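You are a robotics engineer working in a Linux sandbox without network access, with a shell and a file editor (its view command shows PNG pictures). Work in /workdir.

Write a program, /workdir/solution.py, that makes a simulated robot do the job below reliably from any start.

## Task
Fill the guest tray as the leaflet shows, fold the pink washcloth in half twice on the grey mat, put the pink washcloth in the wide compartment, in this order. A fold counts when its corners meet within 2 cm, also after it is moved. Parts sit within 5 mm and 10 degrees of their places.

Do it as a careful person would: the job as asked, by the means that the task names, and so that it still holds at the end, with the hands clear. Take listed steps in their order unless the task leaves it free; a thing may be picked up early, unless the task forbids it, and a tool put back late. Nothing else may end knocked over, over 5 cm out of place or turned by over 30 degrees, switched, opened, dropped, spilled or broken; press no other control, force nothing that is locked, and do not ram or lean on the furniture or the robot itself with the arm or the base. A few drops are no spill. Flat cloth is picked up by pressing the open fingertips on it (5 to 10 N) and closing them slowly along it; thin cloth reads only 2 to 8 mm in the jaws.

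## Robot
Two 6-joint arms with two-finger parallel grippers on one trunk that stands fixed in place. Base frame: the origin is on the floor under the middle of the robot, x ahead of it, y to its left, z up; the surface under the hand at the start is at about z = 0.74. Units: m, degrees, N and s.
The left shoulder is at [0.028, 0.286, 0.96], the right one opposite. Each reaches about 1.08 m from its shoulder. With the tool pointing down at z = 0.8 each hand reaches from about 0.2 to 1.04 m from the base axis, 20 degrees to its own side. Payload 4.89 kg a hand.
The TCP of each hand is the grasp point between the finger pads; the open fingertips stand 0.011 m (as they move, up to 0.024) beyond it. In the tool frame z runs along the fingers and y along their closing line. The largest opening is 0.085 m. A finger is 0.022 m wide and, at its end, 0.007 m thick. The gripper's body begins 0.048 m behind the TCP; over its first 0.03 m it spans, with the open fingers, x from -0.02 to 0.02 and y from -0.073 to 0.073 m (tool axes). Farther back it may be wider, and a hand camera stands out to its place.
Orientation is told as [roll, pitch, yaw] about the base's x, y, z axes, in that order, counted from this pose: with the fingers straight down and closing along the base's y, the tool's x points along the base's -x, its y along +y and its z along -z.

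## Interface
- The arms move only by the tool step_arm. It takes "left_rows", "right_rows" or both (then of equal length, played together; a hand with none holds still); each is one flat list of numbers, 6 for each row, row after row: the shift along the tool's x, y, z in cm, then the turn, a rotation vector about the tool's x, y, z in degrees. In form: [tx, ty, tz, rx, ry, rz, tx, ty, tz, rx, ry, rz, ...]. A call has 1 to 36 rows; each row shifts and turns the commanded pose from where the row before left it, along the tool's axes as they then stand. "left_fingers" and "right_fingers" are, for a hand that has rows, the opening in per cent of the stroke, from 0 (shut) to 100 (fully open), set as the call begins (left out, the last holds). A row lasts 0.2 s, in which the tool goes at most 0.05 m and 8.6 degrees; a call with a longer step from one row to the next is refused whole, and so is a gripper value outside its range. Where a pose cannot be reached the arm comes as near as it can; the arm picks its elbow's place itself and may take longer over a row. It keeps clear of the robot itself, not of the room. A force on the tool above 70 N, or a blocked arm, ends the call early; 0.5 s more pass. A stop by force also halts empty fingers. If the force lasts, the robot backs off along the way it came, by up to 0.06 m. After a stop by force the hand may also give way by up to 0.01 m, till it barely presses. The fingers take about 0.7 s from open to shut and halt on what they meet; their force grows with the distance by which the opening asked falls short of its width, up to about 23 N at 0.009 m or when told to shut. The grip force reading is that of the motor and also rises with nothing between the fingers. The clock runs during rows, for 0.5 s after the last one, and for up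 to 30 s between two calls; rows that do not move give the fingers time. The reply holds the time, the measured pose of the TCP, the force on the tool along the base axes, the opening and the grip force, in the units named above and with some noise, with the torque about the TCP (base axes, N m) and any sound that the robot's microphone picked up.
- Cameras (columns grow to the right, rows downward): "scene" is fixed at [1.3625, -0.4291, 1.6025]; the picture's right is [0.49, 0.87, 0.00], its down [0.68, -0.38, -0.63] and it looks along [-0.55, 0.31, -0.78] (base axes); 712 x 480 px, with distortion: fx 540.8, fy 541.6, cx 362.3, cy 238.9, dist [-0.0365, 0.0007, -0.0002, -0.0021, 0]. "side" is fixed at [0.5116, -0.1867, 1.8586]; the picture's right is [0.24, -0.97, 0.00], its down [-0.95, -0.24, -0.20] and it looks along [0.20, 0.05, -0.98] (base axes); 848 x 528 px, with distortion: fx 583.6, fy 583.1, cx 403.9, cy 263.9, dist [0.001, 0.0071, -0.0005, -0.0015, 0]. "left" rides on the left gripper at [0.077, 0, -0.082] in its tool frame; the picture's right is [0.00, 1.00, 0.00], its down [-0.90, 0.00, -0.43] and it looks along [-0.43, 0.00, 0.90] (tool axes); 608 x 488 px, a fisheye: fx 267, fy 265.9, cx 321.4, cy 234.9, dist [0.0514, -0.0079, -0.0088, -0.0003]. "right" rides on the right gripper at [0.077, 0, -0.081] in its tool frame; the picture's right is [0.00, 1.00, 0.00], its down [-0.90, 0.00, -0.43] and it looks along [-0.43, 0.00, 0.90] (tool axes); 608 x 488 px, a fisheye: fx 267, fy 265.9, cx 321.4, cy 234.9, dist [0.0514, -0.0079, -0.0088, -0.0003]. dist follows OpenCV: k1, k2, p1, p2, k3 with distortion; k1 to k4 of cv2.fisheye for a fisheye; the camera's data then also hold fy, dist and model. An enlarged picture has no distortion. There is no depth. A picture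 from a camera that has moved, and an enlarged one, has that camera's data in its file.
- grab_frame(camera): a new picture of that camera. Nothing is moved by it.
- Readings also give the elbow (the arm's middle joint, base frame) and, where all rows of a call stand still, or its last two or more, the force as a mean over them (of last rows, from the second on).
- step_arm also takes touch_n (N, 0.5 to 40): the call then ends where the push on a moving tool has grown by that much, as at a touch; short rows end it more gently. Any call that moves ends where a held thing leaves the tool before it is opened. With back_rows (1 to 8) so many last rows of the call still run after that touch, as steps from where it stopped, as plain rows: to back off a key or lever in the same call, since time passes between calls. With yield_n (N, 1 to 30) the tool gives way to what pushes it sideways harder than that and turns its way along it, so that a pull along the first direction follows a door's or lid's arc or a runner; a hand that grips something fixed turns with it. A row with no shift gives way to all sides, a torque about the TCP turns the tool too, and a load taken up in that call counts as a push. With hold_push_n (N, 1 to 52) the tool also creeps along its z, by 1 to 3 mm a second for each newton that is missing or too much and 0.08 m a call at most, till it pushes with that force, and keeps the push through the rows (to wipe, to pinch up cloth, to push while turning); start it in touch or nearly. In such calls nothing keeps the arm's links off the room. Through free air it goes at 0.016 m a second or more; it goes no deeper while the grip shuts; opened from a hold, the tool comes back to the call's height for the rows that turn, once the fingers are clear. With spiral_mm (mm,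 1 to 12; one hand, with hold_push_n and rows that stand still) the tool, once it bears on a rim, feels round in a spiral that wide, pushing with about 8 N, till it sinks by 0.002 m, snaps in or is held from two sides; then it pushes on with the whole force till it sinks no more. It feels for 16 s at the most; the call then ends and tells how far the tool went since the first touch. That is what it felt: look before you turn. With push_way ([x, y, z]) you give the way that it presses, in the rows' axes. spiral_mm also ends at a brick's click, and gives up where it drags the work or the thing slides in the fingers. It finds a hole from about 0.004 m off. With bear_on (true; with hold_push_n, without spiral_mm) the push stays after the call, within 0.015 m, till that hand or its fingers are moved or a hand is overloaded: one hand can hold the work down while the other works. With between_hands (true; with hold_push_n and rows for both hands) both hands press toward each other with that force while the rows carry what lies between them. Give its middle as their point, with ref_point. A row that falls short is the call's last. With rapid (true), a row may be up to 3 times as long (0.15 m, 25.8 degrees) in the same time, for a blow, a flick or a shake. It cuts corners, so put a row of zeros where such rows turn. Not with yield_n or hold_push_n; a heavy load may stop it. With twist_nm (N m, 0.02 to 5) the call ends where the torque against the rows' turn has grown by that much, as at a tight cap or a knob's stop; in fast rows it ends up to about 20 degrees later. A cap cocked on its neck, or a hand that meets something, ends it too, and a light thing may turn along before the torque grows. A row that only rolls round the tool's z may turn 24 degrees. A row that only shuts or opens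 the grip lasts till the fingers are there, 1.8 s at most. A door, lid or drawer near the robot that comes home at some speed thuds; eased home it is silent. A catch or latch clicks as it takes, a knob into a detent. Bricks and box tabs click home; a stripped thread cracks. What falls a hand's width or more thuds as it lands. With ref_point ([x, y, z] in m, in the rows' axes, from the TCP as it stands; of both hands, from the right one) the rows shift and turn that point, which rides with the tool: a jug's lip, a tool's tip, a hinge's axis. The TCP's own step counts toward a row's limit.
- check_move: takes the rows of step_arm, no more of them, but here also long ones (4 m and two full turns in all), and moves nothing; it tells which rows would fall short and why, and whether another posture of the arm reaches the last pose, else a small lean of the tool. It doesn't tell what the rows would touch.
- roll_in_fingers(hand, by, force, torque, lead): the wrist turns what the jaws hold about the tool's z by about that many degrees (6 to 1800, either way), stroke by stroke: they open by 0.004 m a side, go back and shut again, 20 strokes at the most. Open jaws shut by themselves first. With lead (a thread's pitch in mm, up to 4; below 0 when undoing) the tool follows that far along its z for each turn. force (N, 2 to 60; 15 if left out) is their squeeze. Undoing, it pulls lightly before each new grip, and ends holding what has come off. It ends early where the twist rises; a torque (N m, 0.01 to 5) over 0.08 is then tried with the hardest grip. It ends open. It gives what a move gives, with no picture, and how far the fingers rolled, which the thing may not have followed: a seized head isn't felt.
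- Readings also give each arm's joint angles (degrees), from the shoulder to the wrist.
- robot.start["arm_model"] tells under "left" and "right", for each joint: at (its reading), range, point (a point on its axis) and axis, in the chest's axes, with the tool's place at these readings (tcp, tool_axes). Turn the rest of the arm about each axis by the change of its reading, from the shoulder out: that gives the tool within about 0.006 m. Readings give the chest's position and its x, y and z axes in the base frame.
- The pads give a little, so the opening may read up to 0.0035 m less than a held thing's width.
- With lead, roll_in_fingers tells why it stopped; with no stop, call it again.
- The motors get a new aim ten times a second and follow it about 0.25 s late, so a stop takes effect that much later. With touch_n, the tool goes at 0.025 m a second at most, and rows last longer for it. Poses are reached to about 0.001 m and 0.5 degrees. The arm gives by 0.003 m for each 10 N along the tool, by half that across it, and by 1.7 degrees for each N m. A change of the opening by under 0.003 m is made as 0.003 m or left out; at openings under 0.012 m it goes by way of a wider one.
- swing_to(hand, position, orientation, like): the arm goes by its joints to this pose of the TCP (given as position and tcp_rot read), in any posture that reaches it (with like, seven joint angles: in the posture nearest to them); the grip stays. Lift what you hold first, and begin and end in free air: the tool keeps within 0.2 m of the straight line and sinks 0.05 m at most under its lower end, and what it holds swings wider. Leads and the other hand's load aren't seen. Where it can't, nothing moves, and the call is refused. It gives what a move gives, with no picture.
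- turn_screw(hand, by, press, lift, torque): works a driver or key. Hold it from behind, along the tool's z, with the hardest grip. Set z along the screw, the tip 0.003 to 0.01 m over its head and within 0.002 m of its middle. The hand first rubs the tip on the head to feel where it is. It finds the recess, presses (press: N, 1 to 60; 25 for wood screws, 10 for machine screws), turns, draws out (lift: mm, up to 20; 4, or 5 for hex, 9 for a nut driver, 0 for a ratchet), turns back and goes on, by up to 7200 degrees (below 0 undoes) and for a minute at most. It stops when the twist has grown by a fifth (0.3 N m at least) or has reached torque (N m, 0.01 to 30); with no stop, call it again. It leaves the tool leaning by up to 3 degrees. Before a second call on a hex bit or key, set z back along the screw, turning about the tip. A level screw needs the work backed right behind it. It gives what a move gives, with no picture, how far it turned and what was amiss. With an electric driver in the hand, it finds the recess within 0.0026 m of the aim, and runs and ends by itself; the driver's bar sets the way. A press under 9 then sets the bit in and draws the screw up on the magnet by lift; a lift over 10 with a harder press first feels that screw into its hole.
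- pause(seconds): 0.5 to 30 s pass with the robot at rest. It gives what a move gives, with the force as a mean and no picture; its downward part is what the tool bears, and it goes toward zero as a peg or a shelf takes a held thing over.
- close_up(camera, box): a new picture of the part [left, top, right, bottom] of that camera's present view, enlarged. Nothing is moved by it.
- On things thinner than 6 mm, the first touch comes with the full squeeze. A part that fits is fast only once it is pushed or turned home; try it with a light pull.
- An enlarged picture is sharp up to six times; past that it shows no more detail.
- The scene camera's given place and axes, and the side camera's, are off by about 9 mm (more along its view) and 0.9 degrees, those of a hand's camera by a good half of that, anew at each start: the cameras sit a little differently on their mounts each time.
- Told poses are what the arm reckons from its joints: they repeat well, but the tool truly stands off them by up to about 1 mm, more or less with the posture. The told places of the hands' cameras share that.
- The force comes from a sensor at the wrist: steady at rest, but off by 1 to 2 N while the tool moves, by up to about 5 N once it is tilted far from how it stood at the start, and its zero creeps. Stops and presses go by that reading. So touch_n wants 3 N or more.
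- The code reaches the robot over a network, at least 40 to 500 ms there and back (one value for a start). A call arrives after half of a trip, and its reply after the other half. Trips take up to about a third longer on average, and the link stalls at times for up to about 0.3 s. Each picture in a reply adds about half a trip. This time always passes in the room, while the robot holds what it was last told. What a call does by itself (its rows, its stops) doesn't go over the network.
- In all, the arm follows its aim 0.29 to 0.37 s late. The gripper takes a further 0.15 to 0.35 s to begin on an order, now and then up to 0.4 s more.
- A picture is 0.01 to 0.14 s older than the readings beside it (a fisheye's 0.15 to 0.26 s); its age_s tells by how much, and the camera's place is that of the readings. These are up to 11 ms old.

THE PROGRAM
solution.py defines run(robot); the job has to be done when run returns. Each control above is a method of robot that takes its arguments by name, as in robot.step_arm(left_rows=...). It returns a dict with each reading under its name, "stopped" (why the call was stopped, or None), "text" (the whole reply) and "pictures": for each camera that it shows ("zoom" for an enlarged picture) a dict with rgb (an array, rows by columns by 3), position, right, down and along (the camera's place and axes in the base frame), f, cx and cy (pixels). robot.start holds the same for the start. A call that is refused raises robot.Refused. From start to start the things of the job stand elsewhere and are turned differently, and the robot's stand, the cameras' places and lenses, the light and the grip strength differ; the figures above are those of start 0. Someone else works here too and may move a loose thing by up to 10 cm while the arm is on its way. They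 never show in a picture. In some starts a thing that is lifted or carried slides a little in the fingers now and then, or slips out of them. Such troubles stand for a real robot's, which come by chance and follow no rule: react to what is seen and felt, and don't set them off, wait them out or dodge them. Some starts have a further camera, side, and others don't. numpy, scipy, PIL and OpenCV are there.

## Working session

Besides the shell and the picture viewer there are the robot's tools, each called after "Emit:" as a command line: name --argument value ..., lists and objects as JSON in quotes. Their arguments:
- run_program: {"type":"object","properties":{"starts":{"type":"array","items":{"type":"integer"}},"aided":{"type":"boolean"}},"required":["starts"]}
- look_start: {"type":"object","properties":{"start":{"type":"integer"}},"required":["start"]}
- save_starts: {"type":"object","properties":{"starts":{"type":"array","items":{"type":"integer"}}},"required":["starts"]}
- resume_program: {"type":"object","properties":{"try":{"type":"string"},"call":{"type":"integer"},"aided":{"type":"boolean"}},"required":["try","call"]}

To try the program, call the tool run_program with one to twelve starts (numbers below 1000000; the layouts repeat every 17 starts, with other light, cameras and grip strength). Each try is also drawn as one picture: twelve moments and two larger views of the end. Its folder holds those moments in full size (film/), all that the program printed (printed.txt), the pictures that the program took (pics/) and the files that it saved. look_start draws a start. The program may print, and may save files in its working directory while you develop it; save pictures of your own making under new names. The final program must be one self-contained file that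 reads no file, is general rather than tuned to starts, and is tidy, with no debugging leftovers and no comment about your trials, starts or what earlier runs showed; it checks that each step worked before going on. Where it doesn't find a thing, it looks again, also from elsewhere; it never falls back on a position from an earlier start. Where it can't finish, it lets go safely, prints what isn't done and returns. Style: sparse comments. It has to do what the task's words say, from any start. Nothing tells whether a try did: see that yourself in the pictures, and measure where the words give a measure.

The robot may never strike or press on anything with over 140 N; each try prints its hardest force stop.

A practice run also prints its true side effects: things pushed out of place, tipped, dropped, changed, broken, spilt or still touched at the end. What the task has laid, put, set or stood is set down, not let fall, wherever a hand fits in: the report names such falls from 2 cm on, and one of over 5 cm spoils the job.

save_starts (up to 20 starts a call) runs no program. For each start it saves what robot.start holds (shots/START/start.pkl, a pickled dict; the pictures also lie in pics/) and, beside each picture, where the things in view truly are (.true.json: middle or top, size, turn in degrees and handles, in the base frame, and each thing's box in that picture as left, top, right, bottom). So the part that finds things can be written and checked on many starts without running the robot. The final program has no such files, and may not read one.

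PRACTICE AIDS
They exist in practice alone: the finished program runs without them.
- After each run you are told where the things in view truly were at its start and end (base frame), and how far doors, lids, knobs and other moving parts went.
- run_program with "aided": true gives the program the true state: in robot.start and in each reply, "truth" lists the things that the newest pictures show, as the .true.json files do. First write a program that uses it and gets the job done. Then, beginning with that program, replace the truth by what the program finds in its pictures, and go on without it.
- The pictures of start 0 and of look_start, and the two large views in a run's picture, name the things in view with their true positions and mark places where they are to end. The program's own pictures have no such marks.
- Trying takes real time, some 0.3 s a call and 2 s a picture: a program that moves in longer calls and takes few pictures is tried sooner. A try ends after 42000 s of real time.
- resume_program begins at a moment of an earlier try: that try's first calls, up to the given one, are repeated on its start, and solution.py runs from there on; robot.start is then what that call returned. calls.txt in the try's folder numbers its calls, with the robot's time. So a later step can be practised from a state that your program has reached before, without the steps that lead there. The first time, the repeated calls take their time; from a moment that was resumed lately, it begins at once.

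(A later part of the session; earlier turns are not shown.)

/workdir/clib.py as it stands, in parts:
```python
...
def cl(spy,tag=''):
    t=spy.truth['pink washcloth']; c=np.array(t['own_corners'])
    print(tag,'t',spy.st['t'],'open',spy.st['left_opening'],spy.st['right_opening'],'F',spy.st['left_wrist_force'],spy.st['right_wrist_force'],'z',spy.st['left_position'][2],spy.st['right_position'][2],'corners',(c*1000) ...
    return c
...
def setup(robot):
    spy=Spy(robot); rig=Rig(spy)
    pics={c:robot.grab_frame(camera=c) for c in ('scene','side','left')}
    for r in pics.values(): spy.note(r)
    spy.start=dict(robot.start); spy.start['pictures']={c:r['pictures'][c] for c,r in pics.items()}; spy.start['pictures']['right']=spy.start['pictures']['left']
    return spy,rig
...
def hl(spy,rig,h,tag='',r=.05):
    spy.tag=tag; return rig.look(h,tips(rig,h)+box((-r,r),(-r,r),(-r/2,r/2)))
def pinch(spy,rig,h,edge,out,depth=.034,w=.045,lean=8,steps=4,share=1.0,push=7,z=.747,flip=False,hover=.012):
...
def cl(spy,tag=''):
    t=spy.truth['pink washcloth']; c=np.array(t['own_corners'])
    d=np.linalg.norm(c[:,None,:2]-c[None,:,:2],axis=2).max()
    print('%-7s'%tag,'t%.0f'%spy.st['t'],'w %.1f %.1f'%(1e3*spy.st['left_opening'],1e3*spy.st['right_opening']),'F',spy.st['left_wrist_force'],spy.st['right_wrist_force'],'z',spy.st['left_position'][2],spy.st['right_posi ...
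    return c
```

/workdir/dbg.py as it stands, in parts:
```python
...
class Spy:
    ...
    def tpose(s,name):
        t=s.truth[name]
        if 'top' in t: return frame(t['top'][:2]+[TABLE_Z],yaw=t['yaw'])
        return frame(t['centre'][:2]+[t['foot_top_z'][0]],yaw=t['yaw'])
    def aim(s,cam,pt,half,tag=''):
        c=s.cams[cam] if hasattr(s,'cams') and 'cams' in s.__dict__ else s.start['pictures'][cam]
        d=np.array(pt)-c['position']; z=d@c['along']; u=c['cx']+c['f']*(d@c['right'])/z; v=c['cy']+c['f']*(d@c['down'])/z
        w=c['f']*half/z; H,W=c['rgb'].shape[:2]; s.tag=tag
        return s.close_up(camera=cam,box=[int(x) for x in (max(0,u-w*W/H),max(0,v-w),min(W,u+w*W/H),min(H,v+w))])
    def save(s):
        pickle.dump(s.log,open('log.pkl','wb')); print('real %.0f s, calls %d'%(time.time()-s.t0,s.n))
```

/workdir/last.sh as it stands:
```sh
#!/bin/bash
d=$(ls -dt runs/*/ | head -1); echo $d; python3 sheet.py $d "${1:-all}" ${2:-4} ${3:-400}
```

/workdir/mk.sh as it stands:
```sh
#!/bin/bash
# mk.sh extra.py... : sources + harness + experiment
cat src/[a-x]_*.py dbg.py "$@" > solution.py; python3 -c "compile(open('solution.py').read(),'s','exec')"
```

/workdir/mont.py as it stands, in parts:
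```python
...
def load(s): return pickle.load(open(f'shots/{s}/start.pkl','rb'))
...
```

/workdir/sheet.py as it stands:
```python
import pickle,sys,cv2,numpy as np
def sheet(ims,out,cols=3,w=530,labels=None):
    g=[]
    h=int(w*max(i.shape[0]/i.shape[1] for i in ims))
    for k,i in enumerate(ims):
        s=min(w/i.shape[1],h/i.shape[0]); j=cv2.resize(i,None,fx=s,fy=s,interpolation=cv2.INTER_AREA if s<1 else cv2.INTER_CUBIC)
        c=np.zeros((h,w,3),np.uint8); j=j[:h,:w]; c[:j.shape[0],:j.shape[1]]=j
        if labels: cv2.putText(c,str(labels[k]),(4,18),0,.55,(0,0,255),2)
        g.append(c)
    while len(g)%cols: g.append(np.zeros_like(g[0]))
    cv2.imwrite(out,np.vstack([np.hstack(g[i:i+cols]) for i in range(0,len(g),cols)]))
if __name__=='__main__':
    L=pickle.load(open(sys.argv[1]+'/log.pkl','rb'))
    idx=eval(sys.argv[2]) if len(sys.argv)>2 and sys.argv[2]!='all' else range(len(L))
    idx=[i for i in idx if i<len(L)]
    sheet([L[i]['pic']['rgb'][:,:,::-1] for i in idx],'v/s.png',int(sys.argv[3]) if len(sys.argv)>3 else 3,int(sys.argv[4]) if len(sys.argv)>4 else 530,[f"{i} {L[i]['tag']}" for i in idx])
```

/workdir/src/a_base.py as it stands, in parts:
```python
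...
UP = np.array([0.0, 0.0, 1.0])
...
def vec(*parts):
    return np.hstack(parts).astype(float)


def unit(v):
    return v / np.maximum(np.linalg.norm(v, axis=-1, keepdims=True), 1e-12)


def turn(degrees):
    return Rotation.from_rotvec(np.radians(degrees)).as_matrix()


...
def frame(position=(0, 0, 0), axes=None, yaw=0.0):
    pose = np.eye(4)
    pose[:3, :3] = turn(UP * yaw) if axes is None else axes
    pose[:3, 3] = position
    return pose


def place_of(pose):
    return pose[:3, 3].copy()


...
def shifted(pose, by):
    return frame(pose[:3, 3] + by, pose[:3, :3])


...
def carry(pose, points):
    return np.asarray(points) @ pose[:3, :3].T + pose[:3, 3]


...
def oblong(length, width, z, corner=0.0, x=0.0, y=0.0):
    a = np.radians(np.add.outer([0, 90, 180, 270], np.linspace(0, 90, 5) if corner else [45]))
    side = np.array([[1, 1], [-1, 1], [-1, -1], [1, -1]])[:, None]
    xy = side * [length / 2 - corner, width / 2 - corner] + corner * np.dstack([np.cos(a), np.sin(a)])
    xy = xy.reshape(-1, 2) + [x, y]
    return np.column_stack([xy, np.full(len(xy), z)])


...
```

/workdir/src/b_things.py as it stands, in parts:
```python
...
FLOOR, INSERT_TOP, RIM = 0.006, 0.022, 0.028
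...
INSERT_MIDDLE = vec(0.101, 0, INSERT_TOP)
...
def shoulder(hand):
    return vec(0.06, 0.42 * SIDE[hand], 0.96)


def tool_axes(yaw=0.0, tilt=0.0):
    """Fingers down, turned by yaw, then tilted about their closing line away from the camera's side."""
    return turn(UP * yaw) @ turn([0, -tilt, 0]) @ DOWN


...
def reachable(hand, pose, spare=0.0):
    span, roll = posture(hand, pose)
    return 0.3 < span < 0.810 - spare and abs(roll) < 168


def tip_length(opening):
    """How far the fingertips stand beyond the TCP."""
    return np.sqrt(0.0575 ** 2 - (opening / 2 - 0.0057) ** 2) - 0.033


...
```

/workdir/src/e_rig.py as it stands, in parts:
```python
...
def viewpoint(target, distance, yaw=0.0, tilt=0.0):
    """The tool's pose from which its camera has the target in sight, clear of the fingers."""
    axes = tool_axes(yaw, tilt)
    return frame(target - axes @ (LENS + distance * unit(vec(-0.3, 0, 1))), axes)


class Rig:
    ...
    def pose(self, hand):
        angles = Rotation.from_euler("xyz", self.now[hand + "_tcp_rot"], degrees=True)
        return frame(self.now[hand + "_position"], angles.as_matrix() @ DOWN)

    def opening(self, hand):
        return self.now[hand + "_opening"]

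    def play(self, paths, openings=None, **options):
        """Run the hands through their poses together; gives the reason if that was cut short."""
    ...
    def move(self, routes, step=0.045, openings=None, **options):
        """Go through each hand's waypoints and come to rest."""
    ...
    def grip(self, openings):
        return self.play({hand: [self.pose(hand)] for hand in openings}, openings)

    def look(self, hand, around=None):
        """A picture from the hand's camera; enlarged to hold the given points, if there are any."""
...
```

View /workdir/v/s.png

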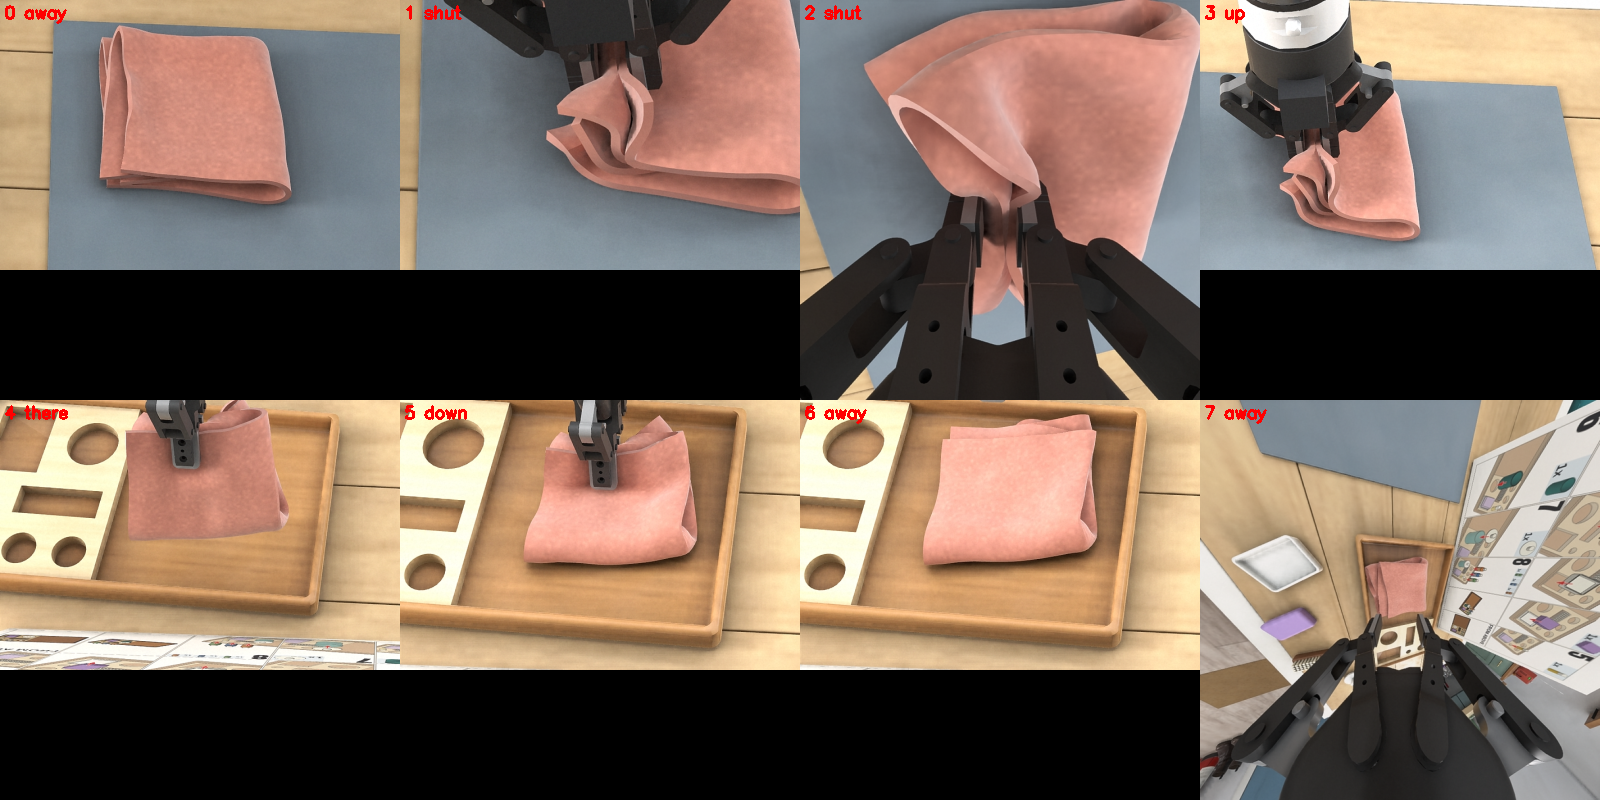

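```bash
cd /workdir
sed -n 58,63p runs/012_start8/calls.txt
cat >> clib.py <<'E'
def reach(h,tip,yaw,lean,w=0):
    d=unit(vec(*(vec(tip)-shoulder(h))[:2],0)); ax=np.cross(d,UP)
    for t in range(0,40):
        A=turn(ax*t)@turn(np.array(lean,float))@tool_axes(yaw); p=frame(vec(tip)-A[:,2]*tip_length(w),A)
        if reachable(h,p,.004): break
    return p
def letgo(spy,rig,h,out,w=.034,steps=2,share=1):
    ws=np.linspace(rig.opening(h),w,steps+1); q=rig.pose(h)
    for a,b in zip(ws,ws[1:]):
        q=shifted(q,vec(out)*share*(b-a)/2); rig.play({h:[q,q]},{h:b}); cl(spy,'open')
E
cat > c7.py <<'E'
def run(robot):
    spy,rig=setup(robot); c=cl(spy)
    h='right'; x=c[2,0]-.05; y=c[:,1].min()+.005
    rig.move({h:[frame((x,y,.9),tool_axes(0))]})
    pinch(spy,rig,h,(x,y),(0,-1),depth=.048,w=.062,lean=12,steps=4,z=.750,hover=.016)
    A=lambda y,z,l=0: reach(h,(x,y,z),0,(l,0,0))
    m=place_of(spy.tpose('wide compartment'))
    B=lambda dx,z,l: reach(h,(m[0]+dx,m[1],z),-90,(0,-l,0))
    if rig.move({h:[A(y+.06,.83,12),A(y+.06,.91,12)]},step=.025): spy.save(); return
    cl(spy,'up')
    rig.move({h:[B(.06,.90,12)]},step=.03); cl(spy,'there')
    rig.move({h:[B(.055,.855,12),B(.01,.82,12),B(-.015,.762,12)]},step=.02); cl(spy,'down'); spy.aim('scene',(m[0],m[1],.77),.09,'down')
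    print('CALL',spy.n+3)
    letgo(spy,rig,h,(-1,0,0))
    rig.move({h:[B(-.05,.80,12),B(-.06,.86,12)]},step=.025); cl(spy,'away'); spy.aim('scene',(m[0],m[1],.77),.09,'away'); hl(spy,rig,h,'away',.14)
    spy.save()
E
./mk.sh clib.py c7.py
```

```text
58 142.8 s step_arm
59 144.4 s step_arm
60 148.8 s step_arm
61 149.1 s close_up
62 152.0 s step_arm
63 154.8 s step_arm
```

Emit:
resume_program --try "012_start8" --call 61 --aided true

```text
start 8: the program ran to its end; ended at 188 s after 20 calls; force stops 0; side effects: none; picture: runs/013_start8/film.png
truly, at the start (base frame, m): guest tray middle [0.918, -0.223, 0.754], turned -92.0 degrees; travel shampoo bottle middle [0.621, 0.12, 0.781], turned 113.0 degrees; travel conditioner bottle middle [0.627, 0.25, 0.781], turned -33.0 degrees; travel lotion bottle middle [0.68, 0.143, 0.781], turned 32.0 degrees; nail brush middle [0.683, -0.293, 0.754], turned -7.0 degrees; lip balm middle [0.787, 0.379, 0.768], turned 23.0 degrees; rinsing cup middle [0.655, 0.028, 0.778], turned -124.0 degrees; soap dish middle [0.71, -0.08, 0.751], turned -65.0 degrees; guest soap middle [0.678, -0.185, 0.751], turned -71.0 degrees; cup lid middle [0.742, -0.428, 0.753], turned -1.0 degrees; pink washcloth middle [0.884, 0.182, 0.746], its own corners [[0.745, 0.312, 0.746], [0.751, 0.053, 0.746], [1.014, 0.056, 0.746], [1.007, 0.316, 0.746]], 100% lying open; grey mat top [0.885, 0.195, 0.743], turned -90.0 degrees; wide compartment top [0.92, -0.147, 0.746], turned -92.0 degrees
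truly, at the end (base frame, m): guest tray middle [0.918, -0.223, 0.754], turned -92.0 degrees; travel shampoo bottle middle [0.704, 0.54, 0.781], turned 114.0 degrees; travel conditioner bottle middle [0.856, 0.541, 0.781], turned -33.0 degrees; travel lotion bottle middle [0.78, 0.54, 0.781], turned 32.0 degrees; nail brush middle [0.683, -0.293, 0.754], turned -7.0 degrees; lip balm middle [0.929, 0.54, 0.768], turned 23.0 degrees; rinsing cup middle [0.629, 0.54, 0.778], turned -125.0 degrees; soap dish middle [0.71, -0.08, 0.751], turned -65.0 degrees; guest soap middle [0.678, -0.185, 0.751], turned -71.0 degrees; cup lid middle [0.742, -0.428, 0.753], turned -1.0 degrees; pink washcloth middle [0.907, -0.135, 0.761], its own corners [[0.847, -0.197, 0.757], [0.857, -0.197, 0.755], [0.838, -0.199, 0.749], [0.864, -0.199, 0.771]], 28% lying open; grey mat top [0.885, 0.195, 0.743], turned -90.0 degrees; wide compartment top [0.92, -0.147, 0.746], turned -92.0 degrees; leaflet middle [1.15, -0.106, 0.873], turned -89.0 degrees
        t149 w 45.1 40.3 F [0.0, 0.1, 0.0] [0.3, 0.7, 0.2] z 0.9492 0.9185 (886 75 756) (887 90 752) (886 81 746) (884 90 764) 0.779 0.28 spread 15
press   t159 w 45.1 62.6 F [0.1, -0.1, 0.0] [-1.6, -2.2, 7.3] z 0.9494 0.7674 (886 77 756) (887 91 752) (886 81 746) (882 91 765) 0.778 0.28 spread 14
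step    t160 w 45.1 50.0 F [0.0, -0.1, -0.4] [-2.2, -3.1, 7.4] z 0.9494 0.7688 (885 77 755) (887 91 752) (886 81 746) (881 91 768) 0.778 0.27 spread 14
step    t162 w 45.1 35.7 F [-0.1, -0.2, -0.4] [-2.9, -0.3, 8.8] z 0.9495 0.7702 (880 82 764) (883 92 762) (879 83 749) (877 101 784) 0.784 0.26 spread 19
step    t163 w 45.1 22.7 F [-0.1, 0.1, -0.1] [-2.8, -5.5, 9.2] z 0.9495 0.773 (877 91 777) (881 99 774) (874 88 752) (876 124 794) 0.794 0.24 spread 36
step    t165 w 45.1 13.3 F [-0.4, 0.1, -0.2] [-1.0, -1.5, 8.9] z 0.9494 0.7754 (873 99 780) (878 107 778) (870 100 762) (874 136 799) 0.799 0.22 spread 37
shut    t167 w 45.1 13.3 F [0.0, 0.0, -0.2] [-0.5, -1.4, 7.5] z 0.9494 0.7756 (873 99 780) (878 107 778) (870 100 762) (874 136 799) 0.799 0.22 spread 37
up      t170 w 45.1 12.3 F [-0.1, 0.4, 0.3] [0.1, 0.8, -0.7] z 0.9492 0.9274 (869 110 932) (873 118 931) (869 113 915) (869 146 954) 0.954 0.14 spread 35
there   t175 w 45.1 11.5 F [-0.3, 0.0, 0.2] [-0.6, 0.5, -0.8] z 0.9492 0.9231 (949 -184 922) (958 -185 918) (954 -178 904) (987 -191 941) 0.941 0.13 spread 38
down    t179 w 45.1 11.5 F [-0.3, 0.0, 0.2] [-0.1, 0.3, 2.5] z 0.9493 0.7869 (874 -183 788) (883 -184 784) (878 -176 770) (907 -190 806) 0.806 0.21 spread 33
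CALL 15
open    t182 w 45.1 22.7 F [-0.1, 0.2, 0.0] [-0.3, 0.6, 0.6] z 0.9493 0.7861 (866 -188 782) (875 -187 779) (873 -181 767) (892 -192 803) 0.803 0.22 spread 26
open    t184 w 45.1 33.9 F [-0.3, 0.2, 0.3] [-0.1, 0.5, -0.4] z 0.9492 0.7862 (863 -194 782) (873 -191 779) (870 -186 769) (886 -195 801) 0.801 0.23 spread 23
away    t187 w 45.1 33.9 F [0.1, -0.2, 0.3] [-0.2, 0.3, -0.8] z 0.9492 0.8843 (847 -197 757) (857 -197 755) (838 -199 749) (864 -199 771) 0.783 0.28 spread 26
real 352 s, calls 17
```

```bash
cd /workdir && sed -n 62,90p runs/013_start8/calls.txt | tr '\n' ';'
cat > c8.py <<'E'
def run(robot):
    spy,rig=setup(robot); c=cl(spy); h='right'
    m=place_of(spy.tpose('wide compartment'))
    B=lambda dx,z,l: reach(h,(m[0]+dx,m[1],z),-90,(0,-l,0))
    rig.move({h:[B(.055,.86,25),B(.01,.825,35),B(-.02,.775,42)]},step=.02); cl(spy,'down'); spy.aim('scene',(m[0],m[1],.77),.09,'down'); spy.aim('side',(m[0],m[1],.77),.12,'down')
    rig.grip({h:.034}); cl(spy,'open')
    rig.move({h:[B(-.06,.81,42),B(-.06,.86,20)]},step=.025); cl(spy,'away'); spy.aim('scene',(m[0],m[1],.77),.09,'away'); hl(spy,rig,h,'away',.14)
    spy.save()
E
./mk.sh clib.py c8.py
```

```text
62 149.5 s grab_frame;63 150.0 s grab_frame;64 150.4 s grab_frame;65 153.3 s step_arm;66 156.1 s step_arm;67 158.6 s step_arm;68 160.1 s step_arm;69 162.1 s step_arm;70 163.4 s step_arm;71 165.4 s step_arm;72 166.8 s step_arm;73 170.4 s step_arm;74 174.9 s step_arm;75 179.3 s step_arm;76 179.7 s close_up;77 181.8 s step_arm;78 183.9 s step_arm;79 186.9 s step_arm;80 187.2 s close_up;81 187.8 s close_up;
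```

Emit:
resume_program --try "013_start8" --call 74 --aided true

```text
start 8: the program ran to its end; ended at 188 s after 10 calls; force stops 0; side effects: none; picture: runs/014_start8/film.png
truly, at the start (base frame, m): guest tray middle [0.918, -0.223, 0.754], turned -92.0 degrees; travel shampoo bottle middle [0.621, 0.12, 0.781], turned 113.0 degrees; travel conditioner bottle middle [0.627, 0.25, 0.781], turned -33.0 degrees; travel lotion bottle middle [0.68, 0.143, 0.781], turned 32.0 degrees; nail brush middle [0.683, -0.293, 0.754], turned -7.0 degrees; lip balm middle [0.787, 0.379, 0.768], turned 23.0 degrees; rinsing cup middle [0.655, 0.028, 0.778], turned -124.0 degrees; soap dish middle [0.71, -0.08, 0.751], turned -65.0 degrees; guest soap middle [0.678, -0.185, 0.751], turned -71.0 degrees; cup lid middle [0.742, -0.428, 0.753], turned -1.0 degrees; pink washcloth middle [0.884, 0.182, 0.746], its own corners [[0.745, 0.312, 0.746], [0.751, 0.053, 0.746], [1.014, 0.056, 0.746], [1.007, 0.316, 0.746]], 100% lying open; grey mat top [0.885, 0.195, 0.743], turned -90.0 degrees; wide compartment top [0.92, -0.147, 0.746], turned -92.0 degrees
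truly, at the end (base frame, m): guest tray middle [0.918, -0.223, 0.754], turned -92.0 degrees; travel shampoo bottle middle [0.704, 0.54, 0.781], turned 114.0 degrees; travel conditioner bottle middle [0.856, 0.541, 0.781], turned -33.0 degrees; travel lotion bottle middle [0.78, 0.54, 0.781], turned 32.0 degrees; nail brush middle [0.683, -0.293, 0.754], turned -7.0 degrees; lip balm middle [0.929, 0.54, 0.768], turned 23.0 degrees; rinsing cup middle [0.629, 0.54, 0.778], turned -125.0 degrees; soap dish middle [0.71, -0.08, 0.751], turned -65.0 degrees; guest soap middle [0.678, -0.185, 0.751], turned -71.0 degrees; cup lid middle [0.742, -0.428, 0.753], turned -1.0 degrees; pink washcloth middle [0.905, -0.134, 0.759], its own corners [[0.839, -0.194, 0.76], [0.842, -0.194, 0.754], [0.84, -0.193, 0.749], [0.857, -0.196, 0.768]], 28% lying open; grey mat top [0.885, 0.195, 0.743], turned -90.0 degrees; wide compartment top [0.92, -0.147, 0.746], turned -92.0 degrees; leaflet middle [1.15, -0.106, 0.873], turned -89.0 degrees
        t175 w 45.1 11.5 F [-0.3, 0.0, 0.2] [-0.6, 0.5, -0.8] z 0.9492 0.9228 (949 -184 922) (958 -185 918) (954 -178 904) (987 -191 941) 0.941 0.13 spread 38
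down    t181 w 45.1 11.5 F [-0.1, 0.3, 0.1] [1.2, -1.2, -0.1] z 0.9492 0.7935 (863 -186 780) (872 -186 780) (874 -178 768) (885 -194 811) 0.811 0.23 spread 23
open    t184 w 45.1 34.3 F [0.0, 0.4, 0.2] [1.0, -0.4, -1.0] z 0.9492 0.7933 (857 -190 777) (867 -189 777) (868 -181 764) (875 -198 798) 0.805 0.24 spread 19
away    t187 w 45.1 34.3 F [-0.3, 0.1, 0.3] [0.3, 0.3, -0.6] z 0.9492 0.8822 (839 -194 760) (842 -194 754) (840 -193 749) (857 -196 768) 0.784 0.28 spread 18
real 163 s, calls 7
```

```bash
cd /workdir && ./last.sh "range(0,20)" 4 400
```

```text
runs/014_start8/
```

View /workdir/v/s.png

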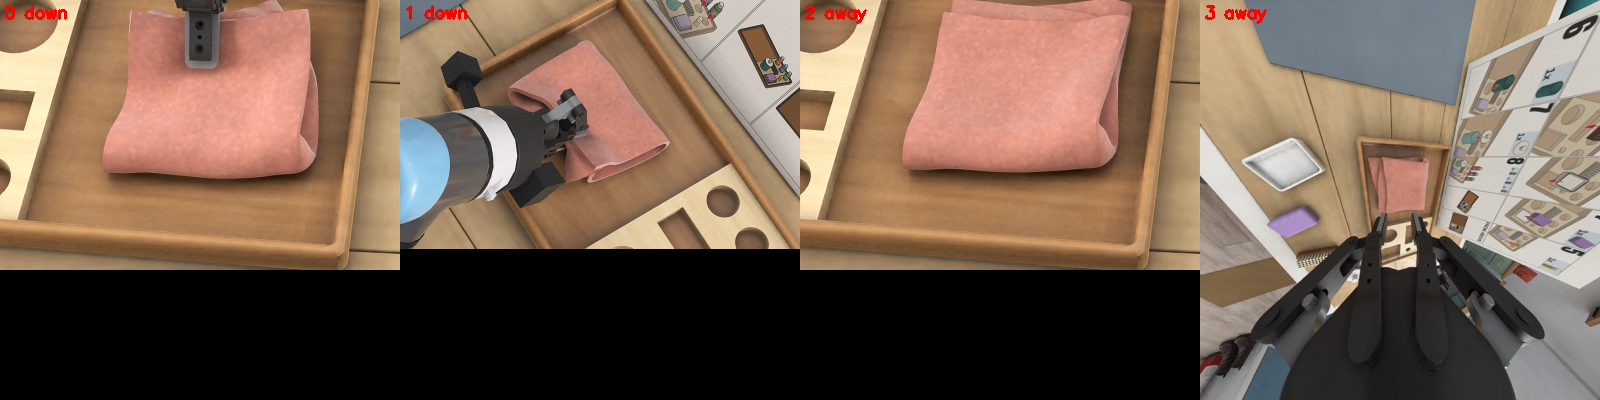

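```bash
cd /workdir
python3 - <<'E'
import pickle,cv2,numpy as np
from sheet import sheet
ims=[]
for r in ('005_start11','005_start15'):
    L=pickle.load(open(f'runs/{r}/log.pkl','rb'))
    ims+=[l['pic']['rgb'][:,:,::-1] for l in L[:3]]
sheet(ims,'v/s.png',3,608)
E
```

```text
(no output)
```

View /workdir/v/s.png

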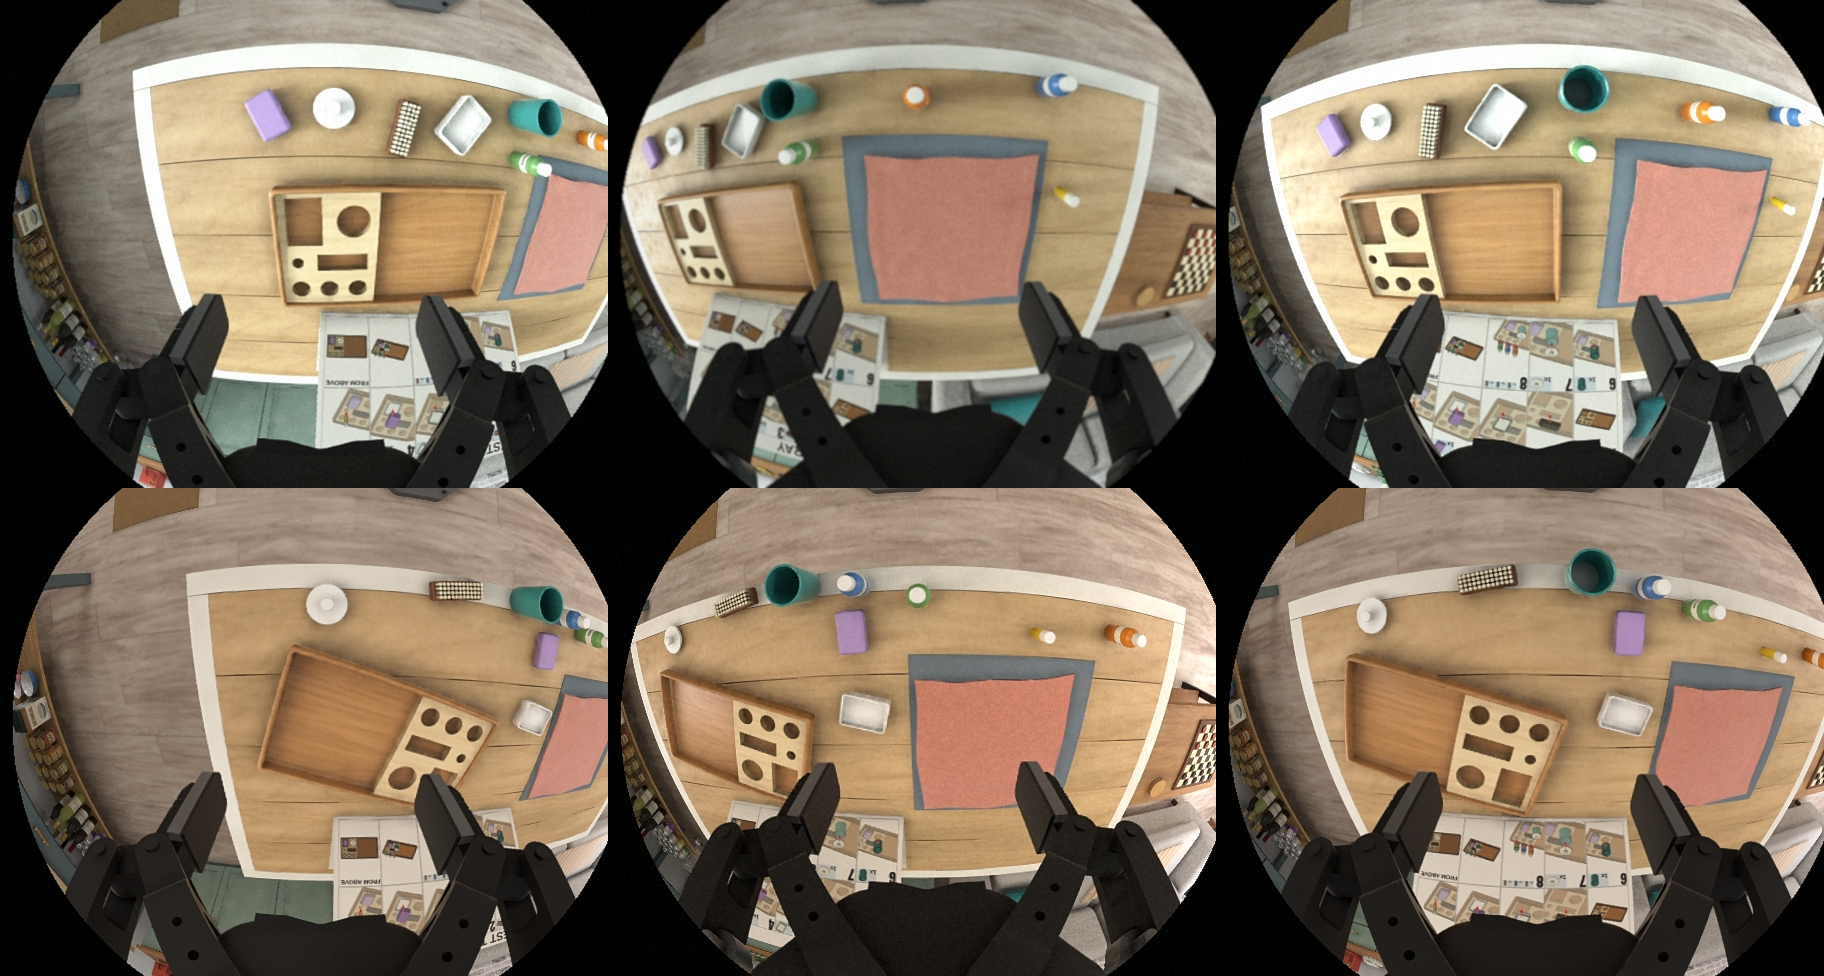

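```bash
cd /workdir && cat > e5.py <<'E'

def run(robot):
    spy=Spy(robot); rig=Rig(spy)
    def high(y): return frame((.78,y,1.05),tool_axes())
    for yr,yl in ((-.38,.12),(-.12,.38)):
        rig.move({'right':[high(yr)],'left':[high(yl)]}); spy.tag='survey'; rig.look('right'); rig.look('left')
    tray=spy.tpose('guest tray')
    hand='right'; target=carry(tray,INSERT_MIDDLE)
    heading=np.degrees(np.arctan2(*(target-shoulder(hand))[1::-1]))
    for yaw,tilt in ((65,-5),(0,25),(-65,-5)):
        for back in np.arange(0,.2,.01):
            p=shifted(viewpoint(target,.25,heading+yaw,tilt),-back*turn(UP*heading)[:,0])
            if reachable(hand,p,.02): break
        rig.move({hand:[p]}); spy.tag='cal'
        rig.look(hand,carry(tray,oblong(.17,.21,INSERT_TOP,0,.101,0)))
    spy.log[0]['all']=spy.truth
    spy.save()
E
./mk.sh e5.py
```

```text
(no output)
```

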